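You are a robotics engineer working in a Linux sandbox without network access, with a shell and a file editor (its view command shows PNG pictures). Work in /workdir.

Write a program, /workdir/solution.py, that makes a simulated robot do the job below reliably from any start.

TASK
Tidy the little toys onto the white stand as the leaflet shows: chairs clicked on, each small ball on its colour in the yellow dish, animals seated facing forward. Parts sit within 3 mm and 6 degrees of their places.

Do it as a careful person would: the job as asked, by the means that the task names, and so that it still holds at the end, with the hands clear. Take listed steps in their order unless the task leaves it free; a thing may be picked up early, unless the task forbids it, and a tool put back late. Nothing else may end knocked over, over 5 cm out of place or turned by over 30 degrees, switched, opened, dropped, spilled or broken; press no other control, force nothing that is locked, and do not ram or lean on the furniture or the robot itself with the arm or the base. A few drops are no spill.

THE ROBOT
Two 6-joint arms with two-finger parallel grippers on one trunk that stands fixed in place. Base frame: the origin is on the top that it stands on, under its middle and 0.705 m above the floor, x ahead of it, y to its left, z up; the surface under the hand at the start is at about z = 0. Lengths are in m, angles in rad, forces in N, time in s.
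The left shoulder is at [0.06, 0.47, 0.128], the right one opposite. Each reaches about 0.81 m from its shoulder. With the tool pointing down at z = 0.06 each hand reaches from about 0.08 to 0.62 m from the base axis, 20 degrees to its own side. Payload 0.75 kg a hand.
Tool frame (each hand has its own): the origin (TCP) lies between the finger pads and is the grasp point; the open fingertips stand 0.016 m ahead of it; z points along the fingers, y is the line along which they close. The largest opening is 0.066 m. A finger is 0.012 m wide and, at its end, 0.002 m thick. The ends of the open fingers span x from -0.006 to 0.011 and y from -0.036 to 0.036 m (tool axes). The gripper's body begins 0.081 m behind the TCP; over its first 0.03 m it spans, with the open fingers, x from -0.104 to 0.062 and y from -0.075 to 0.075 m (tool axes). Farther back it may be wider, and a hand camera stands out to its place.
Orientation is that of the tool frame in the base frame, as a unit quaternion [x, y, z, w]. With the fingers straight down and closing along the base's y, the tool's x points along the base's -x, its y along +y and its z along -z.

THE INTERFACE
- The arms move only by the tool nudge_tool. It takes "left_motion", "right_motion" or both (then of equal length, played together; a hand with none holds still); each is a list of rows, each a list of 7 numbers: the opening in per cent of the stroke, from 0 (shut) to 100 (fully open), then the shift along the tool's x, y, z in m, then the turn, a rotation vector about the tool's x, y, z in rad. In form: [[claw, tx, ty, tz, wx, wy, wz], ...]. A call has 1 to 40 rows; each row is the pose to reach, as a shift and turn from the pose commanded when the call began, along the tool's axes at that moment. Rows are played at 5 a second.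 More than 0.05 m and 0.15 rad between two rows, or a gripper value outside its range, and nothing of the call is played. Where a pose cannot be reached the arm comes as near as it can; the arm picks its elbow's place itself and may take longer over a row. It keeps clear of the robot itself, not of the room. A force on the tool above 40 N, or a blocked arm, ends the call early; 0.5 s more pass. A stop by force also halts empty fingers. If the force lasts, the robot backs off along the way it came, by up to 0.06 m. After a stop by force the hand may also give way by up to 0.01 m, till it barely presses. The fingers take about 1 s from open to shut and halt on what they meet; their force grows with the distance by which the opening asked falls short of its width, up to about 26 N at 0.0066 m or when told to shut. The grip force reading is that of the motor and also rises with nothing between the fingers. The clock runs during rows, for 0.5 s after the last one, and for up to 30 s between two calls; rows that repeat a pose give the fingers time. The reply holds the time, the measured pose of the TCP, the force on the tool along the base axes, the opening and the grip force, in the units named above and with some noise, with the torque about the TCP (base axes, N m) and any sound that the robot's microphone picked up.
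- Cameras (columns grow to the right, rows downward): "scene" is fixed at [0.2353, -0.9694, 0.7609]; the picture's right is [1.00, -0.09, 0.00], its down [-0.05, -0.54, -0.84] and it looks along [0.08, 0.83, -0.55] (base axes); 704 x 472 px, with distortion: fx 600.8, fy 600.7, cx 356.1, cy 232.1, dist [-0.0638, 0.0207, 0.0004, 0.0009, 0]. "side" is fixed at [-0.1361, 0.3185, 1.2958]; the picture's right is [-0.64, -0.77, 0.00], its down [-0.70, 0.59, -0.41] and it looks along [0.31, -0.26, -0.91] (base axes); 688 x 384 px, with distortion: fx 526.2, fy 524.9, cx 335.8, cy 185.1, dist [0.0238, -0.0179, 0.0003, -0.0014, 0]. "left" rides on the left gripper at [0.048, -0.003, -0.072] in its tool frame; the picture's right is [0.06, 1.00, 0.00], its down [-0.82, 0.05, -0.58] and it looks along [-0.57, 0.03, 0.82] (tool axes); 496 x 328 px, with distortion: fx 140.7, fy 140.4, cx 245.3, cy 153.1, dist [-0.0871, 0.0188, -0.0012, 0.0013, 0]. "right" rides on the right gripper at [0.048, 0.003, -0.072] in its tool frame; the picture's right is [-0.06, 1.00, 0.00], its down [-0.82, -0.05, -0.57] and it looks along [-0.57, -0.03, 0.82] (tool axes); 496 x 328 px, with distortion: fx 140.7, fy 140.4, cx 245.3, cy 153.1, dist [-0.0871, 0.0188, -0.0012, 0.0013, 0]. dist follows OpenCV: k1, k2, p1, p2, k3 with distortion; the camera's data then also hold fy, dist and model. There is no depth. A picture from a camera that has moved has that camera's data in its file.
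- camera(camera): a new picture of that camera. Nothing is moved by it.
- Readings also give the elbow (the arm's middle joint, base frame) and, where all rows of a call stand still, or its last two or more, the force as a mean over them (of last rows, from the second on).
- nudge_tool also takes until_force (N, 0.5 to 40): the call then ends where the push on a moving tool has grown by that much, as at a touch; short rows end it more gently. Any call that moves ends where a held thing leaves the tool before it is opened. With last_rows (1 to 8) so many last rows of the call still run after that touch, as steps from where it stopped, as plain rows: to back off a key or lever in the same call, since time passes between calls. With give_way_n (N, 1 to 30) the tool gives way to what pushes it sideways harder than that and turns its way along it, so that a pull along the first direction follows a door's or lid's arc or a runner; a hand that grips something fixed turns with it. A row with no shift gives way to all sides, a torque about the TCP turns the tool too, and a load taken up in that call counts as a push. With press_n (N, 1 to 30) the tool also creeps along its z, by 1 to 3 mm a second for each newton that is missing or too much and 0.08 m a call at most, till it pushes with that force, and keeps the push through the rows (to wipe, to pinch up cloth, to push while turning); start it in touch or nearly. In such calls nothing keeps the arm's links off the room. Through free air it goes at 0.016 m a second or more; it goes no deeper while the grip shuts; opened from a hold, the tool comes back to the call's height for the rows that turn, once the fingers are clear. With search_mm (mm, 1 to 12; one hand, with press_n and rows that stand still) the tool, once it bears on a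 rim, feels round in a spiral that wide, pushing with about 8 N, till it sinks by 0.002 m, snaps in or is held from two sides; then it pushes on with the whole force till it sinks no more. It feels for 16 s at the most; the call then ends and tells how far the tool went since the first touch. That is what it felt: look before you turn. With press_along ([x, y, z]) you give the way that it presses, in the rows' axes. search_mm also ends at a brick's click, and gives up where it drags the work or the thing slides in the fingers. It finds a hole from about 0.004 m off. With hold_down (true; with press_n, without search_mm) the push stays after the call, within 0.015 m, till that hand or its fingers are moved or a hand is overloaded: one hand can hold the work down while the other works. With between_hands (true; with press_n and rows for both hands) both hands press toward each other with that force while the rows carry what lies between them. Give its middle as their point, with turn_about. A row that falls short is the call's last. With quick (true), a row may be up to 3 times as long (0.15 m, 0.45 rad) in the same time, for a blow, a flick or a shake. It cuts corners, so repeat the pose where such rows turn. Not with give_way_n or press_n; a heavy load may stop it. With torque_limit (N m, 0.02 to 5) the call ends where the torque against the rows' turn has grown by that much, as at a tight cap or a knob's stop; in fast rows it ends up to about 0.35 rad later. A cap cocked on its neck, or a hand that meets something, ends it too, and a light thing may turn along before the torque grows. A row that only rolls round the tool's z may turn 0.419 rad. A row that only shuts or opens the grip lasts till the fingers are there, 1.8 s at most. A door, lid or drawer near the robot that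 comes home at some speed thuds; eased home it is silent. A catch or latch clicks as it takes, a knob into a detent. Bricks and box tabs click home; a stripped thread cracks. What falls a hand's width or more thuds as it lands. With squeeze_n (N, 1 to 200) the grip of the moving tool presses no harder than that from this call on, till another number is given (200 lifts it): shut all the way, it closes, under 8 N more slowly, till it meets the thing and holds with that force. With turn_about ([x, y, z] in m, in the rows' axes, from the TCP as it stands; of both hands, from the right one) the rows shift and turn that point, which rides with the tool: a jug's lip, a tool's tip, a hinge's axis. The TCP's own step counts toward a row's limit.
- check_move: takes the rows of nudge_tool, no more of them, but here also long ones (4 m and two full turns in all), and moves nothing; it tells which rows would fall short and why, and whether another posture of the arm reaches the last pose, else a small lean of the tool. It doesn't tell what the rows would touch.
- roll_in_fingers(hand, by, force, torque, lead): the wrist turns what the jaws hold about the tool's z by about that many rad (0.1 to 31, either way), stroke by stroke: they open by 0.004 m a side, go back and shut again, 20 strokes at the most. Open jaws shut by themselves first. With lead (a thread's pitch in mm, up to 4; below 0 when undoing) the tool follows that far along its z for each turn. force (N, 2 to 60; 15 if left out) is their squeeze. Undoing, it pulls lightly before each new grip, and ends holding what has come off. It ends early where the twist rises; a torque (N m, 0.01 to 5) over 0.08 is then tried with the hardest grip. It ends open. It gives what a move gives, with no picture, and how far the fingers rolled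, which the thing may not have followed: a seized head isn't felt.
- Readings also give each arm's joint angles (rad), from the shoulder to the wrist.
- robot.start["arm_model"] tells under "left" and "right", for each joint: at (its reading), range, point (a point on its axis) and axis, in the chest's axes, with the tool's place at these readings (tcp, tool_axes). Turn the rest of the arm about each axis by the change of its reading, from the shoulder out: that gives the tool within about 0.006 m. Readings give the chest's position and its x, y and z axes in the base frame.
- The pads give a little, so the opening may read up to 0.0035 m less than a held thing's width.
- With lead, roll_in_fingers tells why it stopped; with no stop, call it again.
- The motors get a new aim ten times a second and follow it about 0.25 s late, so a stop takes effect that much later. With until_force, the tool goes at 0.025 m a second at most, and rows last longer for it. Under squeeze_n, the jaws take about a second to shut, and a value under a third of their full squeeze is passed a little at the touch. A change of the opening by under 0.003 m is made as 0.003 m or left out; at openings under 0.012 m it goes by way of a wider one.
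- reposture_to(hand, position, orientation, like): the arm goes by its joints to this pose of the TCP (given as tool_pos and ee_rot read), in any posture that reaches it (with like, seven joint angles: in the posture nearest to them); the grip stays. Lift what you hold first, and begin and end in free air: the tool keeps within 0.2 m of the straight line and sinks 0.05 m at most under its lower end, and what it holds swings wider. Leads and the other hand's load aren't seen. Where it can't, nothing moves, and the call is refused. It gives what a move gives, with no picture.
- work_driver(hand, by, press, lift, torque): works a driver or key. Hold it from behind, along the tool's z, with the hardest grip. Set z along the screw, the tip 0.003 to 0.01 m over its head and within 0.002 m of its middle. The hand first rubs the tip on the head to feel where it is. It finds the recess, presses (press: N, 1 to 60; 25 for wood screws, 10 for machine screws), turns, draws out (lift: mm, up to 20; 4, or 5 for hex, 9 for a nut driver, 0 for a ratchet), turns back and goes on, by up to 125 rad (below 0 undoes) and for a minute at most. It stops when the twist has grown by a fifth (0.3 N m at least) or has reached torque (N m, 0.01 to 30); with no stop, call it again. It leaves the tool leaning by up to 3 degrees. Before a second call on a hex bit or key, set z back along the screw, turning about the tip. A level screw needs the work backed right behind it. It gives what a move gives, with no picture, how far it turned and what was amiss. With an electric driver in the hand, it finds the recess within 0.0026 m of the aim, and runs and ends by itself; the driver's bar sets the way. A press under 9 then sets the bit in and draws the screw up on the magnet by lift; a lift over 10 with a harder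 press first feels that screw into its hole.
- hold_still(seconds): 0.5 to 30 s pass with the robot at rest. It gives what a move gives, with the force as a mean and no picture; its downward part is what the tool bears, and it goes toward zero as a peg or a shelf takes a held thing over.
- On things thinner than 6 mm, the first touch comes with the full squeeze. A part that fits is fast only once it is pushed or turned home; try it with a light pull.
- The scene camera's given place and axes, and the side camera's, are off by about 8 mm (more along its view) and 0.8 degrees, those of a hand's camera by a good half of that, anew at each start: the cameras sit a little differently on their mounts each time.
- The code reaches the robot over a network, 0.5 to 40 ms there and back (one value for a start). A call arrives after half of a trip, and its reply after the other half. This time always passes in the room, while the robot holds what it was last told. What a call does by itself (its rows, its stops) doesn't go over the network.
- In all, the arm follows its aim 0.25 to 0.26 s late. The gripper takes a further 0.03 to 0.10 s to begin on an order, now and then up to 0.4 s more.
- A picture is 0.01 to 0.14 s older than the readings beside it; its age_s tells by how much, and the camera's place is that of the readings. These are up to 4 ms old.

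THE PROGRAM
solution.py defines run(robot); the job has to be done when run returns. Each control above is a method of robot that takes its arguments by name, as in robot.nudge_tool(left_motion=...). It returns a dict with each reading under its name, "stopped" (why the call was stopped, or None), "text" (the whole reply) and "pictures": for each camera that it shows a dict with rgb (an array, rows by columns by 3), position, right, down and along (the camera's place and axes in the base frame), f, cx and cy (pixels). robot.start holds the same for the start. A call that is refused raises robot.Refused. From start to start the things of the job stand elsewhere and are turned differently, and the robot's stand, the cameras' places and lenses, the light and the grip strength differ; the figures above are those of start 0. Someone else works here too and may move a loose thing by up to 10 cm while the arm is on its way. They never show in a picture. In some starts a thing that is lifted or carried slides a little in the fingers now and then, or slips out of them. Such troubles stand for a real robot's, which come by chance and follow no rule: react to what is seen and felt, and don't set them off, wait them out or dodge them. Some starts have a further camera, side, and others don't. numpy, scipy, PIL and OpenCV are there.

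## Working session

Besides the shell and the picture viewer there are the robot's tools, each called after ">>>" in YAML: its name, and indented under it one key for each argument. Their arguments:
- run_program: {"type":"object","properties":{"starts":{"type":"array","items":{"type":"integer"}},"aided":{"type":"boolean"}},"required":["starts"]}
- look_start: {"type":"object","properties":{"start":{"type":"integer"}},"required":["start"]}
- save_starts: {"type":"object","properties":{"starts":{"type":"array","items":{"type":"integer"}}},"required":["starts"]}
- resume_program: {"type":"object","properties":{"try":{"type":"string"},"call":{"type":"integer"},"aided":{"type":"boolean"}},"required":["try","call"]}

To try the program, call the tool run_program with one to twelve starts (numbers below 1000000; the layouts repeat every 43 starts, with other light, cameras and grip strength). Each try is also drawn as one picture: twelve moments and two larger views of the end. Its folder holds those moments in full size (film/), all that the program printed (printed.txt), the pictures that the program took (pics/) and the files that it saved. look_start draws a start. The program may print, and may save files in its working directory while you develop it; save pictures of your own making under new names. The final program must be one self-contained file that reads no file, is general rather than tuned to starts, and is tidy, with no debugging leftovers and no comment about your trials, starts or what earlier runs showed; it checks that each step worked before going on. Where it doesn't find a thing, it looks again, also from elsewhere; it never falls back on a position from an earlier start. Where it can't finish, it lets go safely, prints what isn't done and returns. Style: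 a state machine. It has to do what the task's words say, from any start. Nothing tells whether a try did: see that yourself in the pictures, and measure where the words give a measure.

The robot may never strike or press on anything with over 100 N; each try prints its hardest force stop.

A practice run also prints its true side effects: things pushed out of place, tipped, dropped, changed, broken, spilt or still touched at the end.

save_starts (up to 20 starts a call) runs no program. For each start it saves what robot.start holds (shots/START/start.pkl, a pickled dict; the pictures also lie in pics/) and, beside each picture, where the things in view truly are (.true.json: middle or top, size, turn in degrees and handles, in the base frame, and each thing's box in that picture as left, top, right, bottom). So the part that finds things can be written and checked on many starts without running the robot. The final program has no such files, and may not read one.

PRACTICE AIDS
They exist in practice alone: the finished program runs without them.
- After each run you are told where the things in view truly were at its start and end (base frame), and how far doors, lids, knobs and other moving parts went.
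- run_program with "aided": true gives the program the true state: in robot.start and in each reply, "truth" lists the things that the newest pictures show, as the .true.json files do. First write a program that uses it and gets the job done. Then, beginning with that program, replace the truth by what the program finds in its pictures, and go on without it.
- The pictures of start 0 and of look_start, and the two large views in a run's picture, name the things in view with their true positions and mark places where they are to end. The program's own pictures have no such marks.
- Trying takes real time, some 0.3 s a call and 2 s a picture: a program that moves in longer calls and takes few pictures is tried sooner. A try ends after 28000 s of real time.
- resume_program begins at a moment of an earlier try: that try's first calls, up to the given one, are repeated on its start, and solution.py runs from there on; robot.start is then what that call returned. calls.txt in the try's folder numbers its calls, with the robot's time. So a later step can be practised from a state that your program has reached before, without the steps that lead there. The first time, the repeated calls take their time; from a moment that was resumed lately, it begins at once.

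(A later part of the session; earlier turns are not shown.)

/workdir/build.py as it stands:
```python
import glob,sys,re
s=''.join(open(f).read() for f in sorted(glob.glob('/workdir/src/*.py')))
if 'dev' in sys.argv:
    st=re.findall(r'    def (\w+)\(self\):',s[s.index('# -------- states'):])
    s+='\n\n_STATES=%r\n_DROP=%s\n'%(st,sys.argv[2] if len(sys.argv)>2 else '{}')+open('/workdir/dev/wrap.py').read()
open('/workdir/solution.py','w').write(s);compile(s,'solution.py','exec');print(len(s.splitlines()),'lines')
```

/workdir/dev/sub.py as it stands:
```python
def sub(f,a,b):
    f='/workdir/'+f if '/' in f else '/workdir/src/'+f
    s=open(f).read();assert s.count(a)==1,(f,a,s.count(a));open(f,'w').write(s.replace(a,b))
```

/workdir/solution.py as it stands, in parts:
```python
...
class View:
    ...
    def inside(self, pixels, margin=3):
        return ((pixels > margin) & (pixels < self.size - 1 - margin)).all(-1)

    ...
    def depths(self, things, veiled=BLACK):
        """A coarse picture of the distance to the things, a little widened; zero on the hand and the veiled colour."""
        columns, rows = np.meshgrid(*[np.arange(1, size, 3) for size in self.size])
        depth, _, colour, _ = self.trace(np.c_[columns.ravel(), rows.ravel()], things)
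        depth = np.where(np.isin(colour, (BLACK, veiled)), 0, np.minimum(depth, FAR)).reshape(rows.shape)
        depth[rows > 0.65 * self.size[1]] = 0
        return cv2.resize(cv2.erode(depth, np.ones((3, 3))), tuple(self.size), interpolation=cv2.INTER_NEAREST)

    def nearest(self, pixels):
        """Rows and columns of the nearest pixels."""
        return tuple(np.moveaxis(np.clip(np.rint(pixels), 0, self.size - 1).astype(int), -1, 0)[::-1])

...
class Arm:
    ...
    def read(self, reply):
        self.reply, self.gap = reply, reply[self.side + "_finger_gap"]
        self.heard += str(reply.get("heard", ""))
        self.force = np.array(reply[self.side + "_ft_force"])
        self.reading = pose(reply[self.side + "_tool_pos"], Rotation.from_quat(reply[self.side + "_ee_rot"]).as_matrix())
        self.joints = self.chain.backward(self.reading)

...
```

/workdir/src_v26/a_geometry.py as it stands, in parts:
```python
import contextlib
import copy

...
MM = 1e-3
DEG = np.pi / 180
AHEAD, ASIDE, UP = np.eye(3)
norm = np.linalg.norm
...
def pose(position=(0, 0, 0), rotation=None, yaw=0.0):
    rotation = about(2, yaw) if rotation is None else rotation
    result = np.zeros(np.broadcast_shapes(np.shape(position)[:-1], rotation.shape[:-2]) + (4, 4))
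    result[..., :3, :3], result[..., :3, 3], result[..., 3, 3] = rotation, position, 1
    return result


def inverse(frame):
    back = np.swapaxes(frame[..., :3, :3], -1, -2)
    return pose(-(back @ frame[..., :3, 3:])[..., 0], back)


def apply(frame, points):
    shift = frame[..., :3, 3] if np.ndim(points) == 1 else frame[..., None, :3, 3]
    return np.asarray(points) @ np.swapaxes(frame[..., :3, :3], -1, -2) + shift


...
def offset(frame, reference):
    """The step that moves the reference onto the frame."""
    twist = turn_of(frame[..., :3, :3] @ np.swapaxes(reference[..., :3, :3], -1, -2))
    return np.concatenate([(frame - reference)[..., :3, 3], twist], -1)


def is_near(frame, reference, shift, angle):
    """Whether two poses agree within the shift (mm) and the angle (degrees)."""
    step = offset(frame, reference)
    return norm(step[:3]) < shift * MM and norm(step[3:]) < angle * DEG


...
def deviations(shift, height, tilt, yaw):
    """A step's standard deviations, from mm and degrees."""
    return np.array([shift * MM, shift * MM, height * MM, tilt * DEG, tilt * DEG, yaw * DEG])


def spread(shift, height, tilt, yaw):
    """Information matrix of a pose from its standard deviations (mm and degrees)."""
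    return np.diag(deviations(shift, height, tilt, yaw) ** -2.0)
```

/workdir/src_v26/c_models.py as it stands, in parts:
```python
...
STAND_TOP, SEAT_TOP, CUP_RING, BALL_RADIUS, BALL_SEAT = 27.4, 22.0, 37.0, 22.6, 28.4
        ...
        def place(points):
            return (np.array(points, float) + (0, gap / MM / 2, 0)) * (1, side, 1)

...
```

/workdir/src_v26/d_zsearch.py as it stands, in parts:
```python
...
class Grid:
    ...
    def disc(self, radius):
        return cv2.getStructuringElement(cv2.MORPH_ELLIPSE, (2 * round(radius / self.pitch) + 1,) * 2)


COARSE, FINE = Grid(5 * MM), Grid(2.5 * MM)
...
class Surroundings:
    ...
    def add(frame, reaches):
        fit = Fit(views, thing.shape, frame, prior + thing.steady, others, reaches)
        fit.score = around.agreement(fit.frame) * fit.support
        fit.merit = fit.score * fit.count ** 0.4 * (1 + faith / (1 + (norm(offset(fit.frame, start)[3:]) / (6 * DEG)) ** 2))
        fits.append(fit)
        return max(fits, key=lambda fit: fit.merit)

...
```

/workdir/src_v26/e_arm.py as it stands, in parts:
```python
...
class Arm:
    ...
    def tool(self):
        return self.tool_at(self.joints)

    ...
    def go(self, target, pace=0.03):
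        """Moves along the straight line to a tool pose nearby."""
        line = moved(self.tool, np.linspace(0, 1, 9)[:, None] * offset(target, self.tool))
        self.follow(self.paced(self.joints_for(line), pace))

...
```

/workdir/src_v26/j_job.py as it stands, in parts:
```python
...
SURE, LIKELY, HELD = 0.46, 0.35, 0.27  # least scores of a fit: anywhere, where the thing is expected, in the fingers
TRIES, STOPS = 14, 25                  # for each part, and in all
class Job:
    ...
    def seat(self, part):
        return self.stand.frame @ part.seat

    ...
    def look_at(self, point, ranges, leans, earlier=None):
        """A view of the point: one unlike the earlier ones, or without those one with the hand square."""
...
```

```bash
cd /workdir && awk 'length>120{print FILENAME":"FNR": "length": "$0}' src/*.py; python - <<'E'
import ast,re,collections
s=open('solution.py').read()
t=ast.parse(s)
names=collections.Counter(re.findall(r'[A-Za-z_]\w*',s))
for n in ast.walk(t):
    if isinstance(n,(ast.FunctionDef,ast.ClassDef)) and names[n.name]<2: print('unused',n.name)
    if isinstance(n,ast.Name) and isinstance(n.ctx,ast.Store) and names[n.id]<2: print('unused name',n.id,n.lineno)
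    if isinstance(n,ast.Attribute) and isinstance(n.ctx,ast.Store) and names[n.attr]<2: print('unused attr',n.attr,n.lineno)
E
cat dev/sub.py; cat dev/wrap.py | head -120; python -m pyflakes solution.py 2>&1 | head
```

```text
src/b_shape.py:129: 125:                 side = np.linspace(low, high, 16)[:, None] * UP + (x + radius * np.cos(angle), y + radius * np.sin(angle), 0)
src/c_models.py:119: 122:         root = place([(24, 4, -44), (19.6, 26.25, -39), (-27.6, 7.4, -56), (-27.6, 24, -56), (15, 9, -60), (15, 24, -60)])
src/c_models.py:121: 121:         knuckle = [(22, 4, -40), (28, 5, -47), (28, 8, -55), (21, 9, -60), (20, 10, -80), (-24, 10, -80), (-24, 10, -58)]
src/d_zsearch.py:40: 123:         open_to_sight = view.inside(pixels) * (view.depths(others, thing.colour)[view.nearest(pixels)] > far - thing.width)
src/d_zsearch.py:95: 124:         fit.merit = fit.score * fit.count ** 0.4 * (1 + faith / (1 + (norm(offset(fit.frame, start)[3:]) / (6 * DEG)) ** 2))
src/e_arm.py:22: 123:         return pose(self.shoulder + self.upper * upper[..., 2] + self.fore * fore[..., 2] + self.hand * tool[..., 2], tool)
src/e_arm.py:79: 121:         self.reading = pose(reply[self.side + "_tool_pos"], Rotation.from_quat(reply[self.side + "_ee_rot"]).as_matrix())
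src/e_arm.py:112: 128:             if self.reply["stopped"] or "out of reach" in self.reply["text"] or not is_near(self.reading, self.command, 70, 10):
src/e_arm.py:142: 124:         rows = np.r_[0, np.cumsum(np.maximum(norm(steps[:, :3], axis=1) / pace, norm(steps[:, 3:], axis=1) / 0.105) + 1e-9)]
src/f_hand.py:65: 124:     DEVIATIONS = np.r_[np.array([0.5, 0.5, 0.5, 5, 5, 5]) * DEG, deviations(3, 3, 0.2, 0.6), deviations(1.2, 1.2, 0.3, 0.1)]
src/f_hand.py:72: 128:         doubt = 0.3 * np.linalg.inv(fit.information + spread(30, 30, 10, 10)) + np.diag(deviations(0.15, 0.15, 0.07, 0.07) ** 2)
src/f_hand.py:73: 129:         self.sightings[view.hand].append((view.joints, inverse(view.tool) @ fit.frame, np.linalg.inv(np.linalg.cholesky(doubt))))
src/g_terrain.py:23: 125:     taken = cv2.morphologyEx(cv2.morphologyEx(taken, cv2.MORPH_OPEN, FINE.disc(5 * MM)), cv2.MORPH_CLOSE, FINE.disc(12 * MM))
src/j_job.py:190: 121:         return fit.score > LIKELY and is_near(fit.frame, self.seat(part), *np.add(part.play, leeway + 0.07 * part.tries))
src/j_job.py:231: 124:                 around.append(self.look_at(apply(calibration.stand, STAND_TOP * MM * UP), (0.26, 0.3), (0, 18, 35), around))
src/j_job.py:247: 125:         due = [part for part in self.parts if not part.seated and part.tries < TRIES and (not part.base or part.base.seated)]
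unused name ASIDE 12
def sub(f,a,b):
    f='/workdir/'+f if '/' in f else '/workdir/src/'+f
    s=open(f).read();assert s.count(a)==1,(f,a,s.count(a));open(f,'w').write(s.replace(a,b))
"""Logs states and fits of the job; appended to the program in practice."""
import pickle,time,json,traceback
np.set_printoptions(precision=1,suppress=True,linewidth=220)
_U=np.array([MM,MM,MM,DEG,DEG,DEG]);_OUT=open('notes.txt','w');_J={'ev':[]}
_N={'stand':'white toy stand','dish':'little yellow dish','red chair':'little red chair','blue chair':'little blue chair','pink ball':'small pink spiky ball','blue ball':'small blue spiky ball','green ball':'small green spiky ball','bear':'little brown bear','rabbit':'little white rabbit'}
def _note(*a):print(*a,file=_OUT,flush=True)
class _Rec:
    def __init__(s,robot):s.r=robot;s.start=robot.start;s.Refused=robot.Refused;s.log=[];s.truth={};s.clock=0;s.seen(robot.start)
    def seen(s,r):
        for x in r.get('truth',[]):
            o=s.truth.get(x['name']);j=_J.get('job')
            if o and j and (norm(np.subtract(o['centre'],x['centre']))>.0025) and not any(h.load is not None and _N[h.load.name]==x['name'] for h in j.hands) and not(j.part and _N[j.part.name]==x['name'] and _J['state'] in('release',)):_note('   MOVED',len(s.log),x['name'],o['centre'],x['centre'],x.get('yaw'),x.get('tilt'))
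            s.truth[x['name']]=x
        s.clock=r.get('clock',s.clock)
    def __getattr__(s,n):
        def f(**k):
            try:r=getattr(s.r,n)(**k)
            except s.Refused as e:_note('   REFUSED',n,e);raise
            s.log.append((n,k,r));s.seen(r)
            if 'out of reach' in r['text']:_note('   call',len(s.log),'REACH',[l for l in r['text'].split('\n') if 'out of reach' in l])
            if r.get('heard') or r.get('stopped'):_note('   call',len(s.log),'HEARD',r.get('heard'),'STOPPED',r.get('stopped'))
            return r
        return f
def _tp(t):
    M=pose(t['centre'],yaw=t['yaw']*DEG)
    if 'ball' not in t['name']:M[2,3]=t['foot_top_z'][0]
    return M
def _rel(j,p):
    T=j.robot.truth
    if _N[p.name] not in T or _N['stand'] not in T:return ''
    t=T[_N[p.name]];M=inverse(_tp(T[_N['stand']])@p.seat)@_tp(t)
    return 'TRUE %s'%(M[:3,3]*1e3)+('' if 'ball' in p.name else ' yaw %.0f tilt %s'%(yaw_of(M)/DEG,t['tilt']))
def _est(j,p,F):
    M=inverse(j.seat(p))@F;return 'EST %s'%(offset(M,np.eye(4))/_U)
def _state(n):
    f=getattr(Job,n)
    def g(s):
        _J['state']=n
        if n!='choose':_note('%s %s %s call %d t %.0f'%(n.upper(),s.part.name if s.part else '',s.hand.side if s.hand else '',len(s.robot.log),s.robot.clock))
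        if n in('find','find_stand','retry','recover','let_go'):_J['ev'].append(n+':'+(s.part.name if s.part else ''))
        r=f(s)
        if n=='plan' and s.grip is not None:_note('   grip lean %.0f head %.0f stopover %s'%(180-tilt_of(s.grip)/DEG,np.arctan2(-s.grip[0,1],s.grip[1,1])/DEG,None if s.stopover is None else s.stopover[:3,3]*1e3))
        if n=='carry' and s.stopover is not None:_note('   to stopover',s.stopover[:3,3]*1e3)
        if n=='grasp':_note('   gap %.1f'%(s.hand.gap*1e3))
        if n=='survey':_note('   missing',[p.name for p in s.parts if p.frame is None])
        if n=='find' and s.part.frame is not None:_note('   found at',s.part.frame[:3,3]*1e3,'tilt %.0f'%(tilt_of(s.part.frame)/DEG),{k:v for k,v in s.robot.truth.get(_N[s.part.name],{}).items() if k in('centre','yaw','tilt')})
        return r
    setattr(Job,n,g)
for _n in _STATES:_state(_n)
_bf=best_fit
def best_fit(thing,views,others,start,*a,**k):
    f=_bf(thing,views,others,start,*a,**k);j=_J['job'];st=_J['state']
    if st not in('survey','find') or (f.score>.36 and thing.name!='stand'):_note('   fit %s sc %.2f sup %.2f n %d'%(thing.name,f.score,f.support,f.count),offset(f.frame,start)/_U if st not in('survey','find','release','review') else (f.frame[:3,3]*1e3,round(tilt_of(f.frame)/DEG)) if st in('survey','find') else '',_est(j,thing,f.frame)+' '+_rel(j,thing) if st in('release','review','lower') and thing.name!='stand' else '')
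    return f
_ss=Job.sees_stand
def _s(s,v):
    o=s.stand.frame;r=_ss(s,v);d=offset(s.stand.frame,o)/_U
    if not r or abs(d[:3]).max()>1.2:_note('   stand',r,d)
    return r
Job.sees_stand=_s
_so=Calibration.is_sound
def _s2(s):
    _note('   sightings',[len(x) for x in s.sightings.values()],np.sort(norm(s.misses,axis=1)));return _so(s)
Calibration.is_sound=_s2
_pu=Arm.push
def _p(s,t):
    e=offset(s.tool,t)/_U;r=_pu(s,t);_note('   push from',e,'to',offset(s.tool,t)/_U,'f',s.force);return r
Arm.push=_p
_fe=Arm.feel
def _p3(s):
    j=_J['job'];_J['ev'].append('feel:'+j.part.name);_fe(s);_note('   FEEL to',offset(s.tool,j.target())/_U,[l for l in s.reply['text'].split('\n') if 'first touch' in l or 'stopped' in l])
Arm.feel=_p3
_se=Arm.settle
def _p2(s,t,*a):
    n=len(s.robot.log);r=_se(s,t,*a);_note('   settle',r,len(s.robot.log)-n,offset(s.tool@a[0],t@a[0])/_U);return r
Arm.settle=_p2
_tr=Job.travel
def _t(s,goal):
    h=s.hand
    if h.load is not None and _J['state']=='carry' and _DROP.get(h.load.name):
        share=_DROP[h.load.name].pop(0)
        path=h.paced(route(h,goal,s.terrain(),h.balls()),0.015);n=max(int(share*len(path)),1)
        h.follow(path[:n]);h.opening=h.load.opening;h.send([path[min(n+k,len(path)-1)]+h.bias for k in(2,4,6)]);h.grip(0);_note('   DROPPED');raise Stopped('dropped')
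    _tr(s,goal);e=offset(h.tool,goal)/_U
    if _J['state'] in('approach','carry') and abs(e[:3]).max()>5:_note('   TRAVEL off',e)
Job.travel=_t
def run(robot):
    robot=_Rec(robot);t=time.time();j=None
    if _DROP.get('animals'):
        g=np.random.default_rng(int(robot.start['pictures']['left']['rgb'].sum()));_DROP.pop('animals')
        for n in('bear','rabbit'):_DROP[n]=[round(g.uniform(.05,.3),2)]
        _note('DROPS',_DROP)
    if _DROP.get('random'):
        g=np.random.default_rng(int(robot.start['pictures']['left']['rgb'].sum()))
        for n in g.choice(list(_N)[1:],_DROP.pop('random'),False,np.array([3,2,2,1,1,1,3,3])/16):_DROP[str(n)]=[round(g.uniform(.15,.9),2)]
        _note('DROPS',_DROP)
    try:
        _J['state']='';j=Job(robot);_J['job']=j;j.run()
    except BaseException:_note(traceback.format_exc());raise
    finally:
        for p in j.parts if j else ():_note('FINAL',p.name,'tries',p.tries,p.seated,_rel(j,p))
        _note('EVENTS',_J['ev'])
        import resource;_note('END real %.0f s, cpu %.0f s, clock %.0f, %.0f MB'%(time.time()-t,time.process_time(),robot.clock,resource.getrusage(0).ru_maxrss/1e3),resource.getrlimit(resource.RLIMIT_AS),resource.getrlimit(resource.RLIMIT_CPU));pickle.dump(dict(log=robot.log,start=robot.start),open('log.pkl','wb'))
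python3.13: No module named pyflakes
```

```bash
cd /workdir && python - <<'E'
import sys;sys.path.insert(0,'dev')
from sub import sub
sub('a_geometry.py','import contextlib\n','''"""Tidies the toys onto the stand: chairs, dish, balls and animals, in the leaflet's order.

Solid models of the toys are fitted to the pictures of the hand cameras. The stand serves to calibrate both arms.
Each part is watched as it is gripped, measured again in the fingers, lined up with its seat in one picture that
shows both, and checked once it is let go. The state machine is the class Job, at the end.
"""
import contextlib
''')
sub('a_geometry.py','AHEAD, ASIDE, UP = np.eye(3)','AHEAD, UP = np.eye(3)[[0, 2]]')
sub('b_shape.py','''                side = np.linspace(low, high, 16)[:, None] * UP + (x + radius * np.cos(angle), y + radius * np.sin(angle), 0)
''','''                foot = (x + radius * np.cos(angle), y + radius * np.sin(angle), 0)
                side = np.linspace(low, high, 16)[:, None] * UP + foot
''')
sub('c_models.py','''        root = place([(24, 4, -44), (19.6, 26.25, -39), (-27.6, 7.4, -56), (-27.6, 24, -56), (15, 9, -60), (15, 24, -60)])
''','''        root = place([(24, 4, -44), (19.6, 26.25, -39), (-27.6, 7.4, -56), (-27.6, 24, -56),
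                      (15, 9, -60), (15, 24, -60)])
''')
sub('c_models.py','''        knuckle = [(22, 4, -40), (28, 5, -47), (28, 8, -55), (21, 9, -60), (20, 10, -80), (-24, 10, -80), (-24, 10, -58)]
''','''        knuckle = [(22, 4, -40), (28, 5, -47), (28, 8, -55), (21, 9, -60),
                   (20, 10, -80), (-24, 10, -80), (-24, 10, -58)]
''')
sub('d_zsearch.py','''        open_to_sight = view.inside(pixels) * (view.depths(others, thing.colour)[view.nearest(pixels)] > far - thing.width)
''','''        in_front = view.depths(others, thing.colour)[view.nearest(pixels)]
        open_to_sight = view.inside(pixels) * (in_front > far - thing.width)
''')
sub('d_zsearch.py','''        fit.merit = fit.score * fit.count ** 0.4 * (1 + faith / (1 + (norm(offset(fit.frame, start)[3:]) / (6 * DEG)) ** 2))
''','''        turned = norm(offset(fit.frame, start)[3:])
        fit.merit = fit.score * fit.count ** 0.4 * (1 + faith / (1 + (turned / (6 * DEG)) ** 2))
''')
sub('e_arm.py','''        return pose(self.shoulder + self.upper * upper[..., 2] + self.fore * fore[..., 2] + self.hand * tool[..., 2], tool)
''','''        wrist = self.shoulder + self.upper * upper[..., 2] + self.fore * fore[..., 2]
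        return pose(wrist + self.hand * tool[..., 2], tool)
''')
sub('e_arm.py','''        self.reading = pose(reply[self.side + "_tool_pos"], Rotation.from_quat(reply[self.side + "_ee_rot"]).as_matrix())
''','''        facing = Rotation.from_quat(reply[self.side + "_ee_rot"]).as_matrix()
        self.reading = pose(reply[self.side + "_tool_pos"], facing)
''')
sub('e_arm.py','''            if self.reply["stopped"] or "out of reach" in self.reply["text"] or not is_near(self.reading, self.command, 70, 10):
''','''            fell_short = "out of reach" in self.reply["text"] or not is_near(self.reading, self.command, 70, 10)
            if self.reply["stopped"] or fell_short:
''')
sub('e_arm.py','''        rows = np.r_[0, np.cumsum(np.maximum(norm(steps[:, :3], axis=1) / pace, norm(steps[:, 3:], axis=1) / 0.105) + 1e-9)]
''','''        lengths = np.maximum(norm(steps[:, :3], axis=1) / pace, norm(steps[:, 3:], axis=1) / 0.105)
        rows = np.r_[0, np.cumsum(lengths + 1e-9)]
''')
sub('f_hand.py','''    DEVIATIONS = np.r_[np.array([0.5, 0.5, 0.5, 5, 5, 5]) * DEG, deviations(3, 3, 0.2, 0.6), deviations(1.2, 1.2, 0.3, 0.1)]
''','''    DEVIATIONS = np.r_[np.array([0.5, 0.5, 0.5, 5, 5, 5]) * DEG,
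                       deviations(3, 3, 0.2, 0.6), deviations(1.2, 1.2, 0.3, 0.1)]
''')
sub('f_hand.py','''        doubt = 0.3 * np.linalg.inv(fit.information + spread(30, 30, 10, 10)) + np.diag(deviations(0.15, 0.15, 0.07, 0.07) ** 2)
        self.sightings[view.hand].append((view.joints, inverse(view.tool) @ fit.frame, np.linalg.inv(np.linalg.cholesky(doubt))))
''','''        doubt = 0.3 * np.linalg.inv(fit.information + spread(30, 30, 10, 10))
        weights = np.linalg.inv(np.linalg.cholesky(doubt + np.diag(deviations(0.15, 0.15, 0.07, 0.07) ** 2)))
        self.sightings[view.hand].append((view.joints, inverse(view.tool) @ fit.frame, weights))
''')
sub('g_terrain.py','''    taken = cv2.morphologyEx(cv2.morphologyEx(taken, cv2.MORPH_OPEN, FINE.disc(5 * MM)), cv2.MORPH_CLOSE, FINE.disc(12 * MM))
''','''    taken = cv2.morphologyEx(taken, cv2.MORPH_OPEN, FINE.disc(5 * MM))
    taken = cv2.morphologyEx(taken, cv2.MORPH_CLOSE, FINE.disc(12 * MM))
''')
sub('j_job.py','''        return fit.score > LIKELY and is_near(fit.frame, self.seat(part), *np.add(part.play, leeway + 0.07 * part.tries))
''','''        play = np.add(part.play, leeway + 0.07 * part.tries)
        return fit.score > LIKELY and is_near(fit.frame, self.seat(part), *play)
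''')
sub('j_job.py','''                around.append(self.look_at(apply(calibration.stand, STAND_TOP * MM * UP), (0.26, 0.3), (0, 18, 35), around))
''','''                top = apply(calibration.stand, STAND_TOP * MM * UP)
                around.append(self.look_at(top, (0.26, 0.3), (0, 18, 35), around))
''')
sub('j_job.py','''        due = [part for part in self.parts if not part.seated and part.tries < TRIES and (not part.base or part.base.seated)]
''','''        due = [part for part in self.parts
               if not part.seated and part.tries < TRIES and (not part.base or part.base.seated)]
''')
E
python build.py && awk 'length>120' solution.py; grep -n -i "run \|start [0-9]\|trial\|debug\|truth\|print(" solution.py; python -c "import solution"; cat dev/e14.py; ls runs | tail -30; cat runs/026_start46/printed.txt; ls runs/026_start46
```

```text
1725 lines
758:            trials = moved(frames, chance.normal(size=(len(frames), 6)) * size * stride)
759:            gains = scored(trials) - scores
760:            frames[gains > 0], scores = trials[gains > 0], scores + np.maximum(gains, 0)
1286:        print("Not in place: " + ", ".join(missing) if missing else "All toys are in place.")
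1365:        """Views of the table along lanes that run away from the robot."""
"""Animal errors against a stand pose refined from all the rounded truths."""
import re,glob,sys,pickle,numpy as np
from scipy.optimize import least_squares
np.set_printoptions(precision=1,suppress=True,linewidth=200)
V=lambda s:np.array(s.split(),float)
rows=[]
for d in sorted(sum([glob.glob('/workdir/runs/%s_*'%a) for a in sys.argv[1:]],[])):
    t=open(d+'/notes.txt').read();D=pickle.load(open(d+'/log.pkl','rb'));T={}
    for n,k,r in D['log']:
        for x in r.get('truth',[]):T[x['name']]=x
    c=lambda n:np.array(T[n]['centre'][:2])*1e3
    def R(a):return np.array([[np.cos(a),-np.sin(a)],[np.sin(a),np.cos(a)]])
    P={'white toy stand':(0,0),'little red chair':(-42,66),'little blue chair':(42,66),'little yellow dish':(0,-38)}
    y0=np.radians(T['white toy stand']['yaw'])
    f=lambda u:np.r_[np.concatenate([(u[:2]+R(u[2])@p-c(n))/(0.29 if 'stand' in n else 0.35) for n,p in P.items()]),np.degrees(u[2]-y0)/0.29]
    u=least_squares(f,np.r_[c('white toy stand'),y0]).x
    for nm,full,x in(('rabbit','little white rabbit',42),('bear','little brown bear',-42)):
        e=R(u[2]).T@(c(full)-u[:2])-(x,62.25)
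        m=re.findall(r'fit %s sc (\S+) .*EST \[([^\]]*)\]'%nm,t)
        i=t.rfind('RELEASE '+nm);pre=re.findall(r'settle \w+ \d+ \[([^\]]*)\]',t[:i])[-1]
        rel=re.findall(r'fit %s sc (\S+) .*EST \[([^\]]*)\]'%nm,t[i:].split('\nPLAN')[0].split('\nREVIEW')[0])[-1]
        lean=re.findall(r'grip lean (\d+) head (\S+)',t[:i])[-1];side=t[i:].split()[2]
        rev=V(m[-1][1]);rl=V(rel[1]);p=R(u[2]).T@V(pre)[:2]
        print('%-12s %-6s %-5s %-14s pre %-12s rel %-12s rev %-12s true %-12s |%.1f|'%(d.split('/')[-1],nm,side,lean,p,rl[:2],rev[:2],e,np.hypot(*e)))
        rows.append([nm=='bear',*p,*rl[:2],*rev[:2],*e])
r=np.array(rows);rms=lambda x:np.sqrt((x**2).sum(1).mean()).round(2)
np.set_printoptions(precision=2)
for b in(0,1):
    q=r[r[:,0]==b][:,1:];print('bear' if b else 'rabbit',len(q),'mean',q.mean(0),'true',rms(q[:,6:]),'true-pre',rms(q[:,6:]-q[:,:2]),'true-rel',rms(q[:,6:]-q[:,2:4]),'true-rev',rms(q[:,6:]-q[:,4:6]),'rel-pre',rms(q[:,2:4]-q[:,:2]),'rel-rev',rms(q[:,2:4]-q[:,4:6]))
024_start34
024_start35
024_start36
024_start38
024_start40
024_start41
024_start42
024_start54
025_start0
025_start13
025_start21
025_start3
025_start35
025_start38
025_start41
025_start42
025_start5
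025_start9
026_start46
026_start50
026_start52
026_start55
026_start58
026_start60
026_start63
026_start65
026_start66
026_start69
026_start73
026_start80
All toys are in place.
calls.txt
film
film.png
log.pkl
notes.txt
pics
printed.txt
solution.py
```

```bash
cd /workdir && sed -i 's/trials/nudged/g' src/d_zsearch.py && python build.py && sed -n 750,764p solution.py && tail -5 solution.py && cp solution.py solution_v27.txt
```

```text
1725 lines
    scores = scored(frames)
    for count, size in ((40, 1.0), (24, 0.7), (14, 0.5), (10, 0.3)):
        best = []
        for index in np.argsort(-scores):
            if len(best) < count and not any(is_near(frames[index], frames[other], 10, 30) for other in best):
                best.append(index)
        frames, scores = frames[best], scores[best]
        for _ in range(20):
            nudged = moved(frames, chance.normal(size=(len(frames), 6)) * size * stride)
            gains = scored(nudged) - scores
            frames[gains > 0], scores = nudged[gains > 0], scores + np.maximum(gains, 0)
    return max([best_fit(thing, views, others, frame @ origin, spread(8, 8, 15, 15)) for frame in frames],
               key=lambda fit: fit.merit)


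            self.park(hand)


def run(robot):
    Job(robot).run()
```

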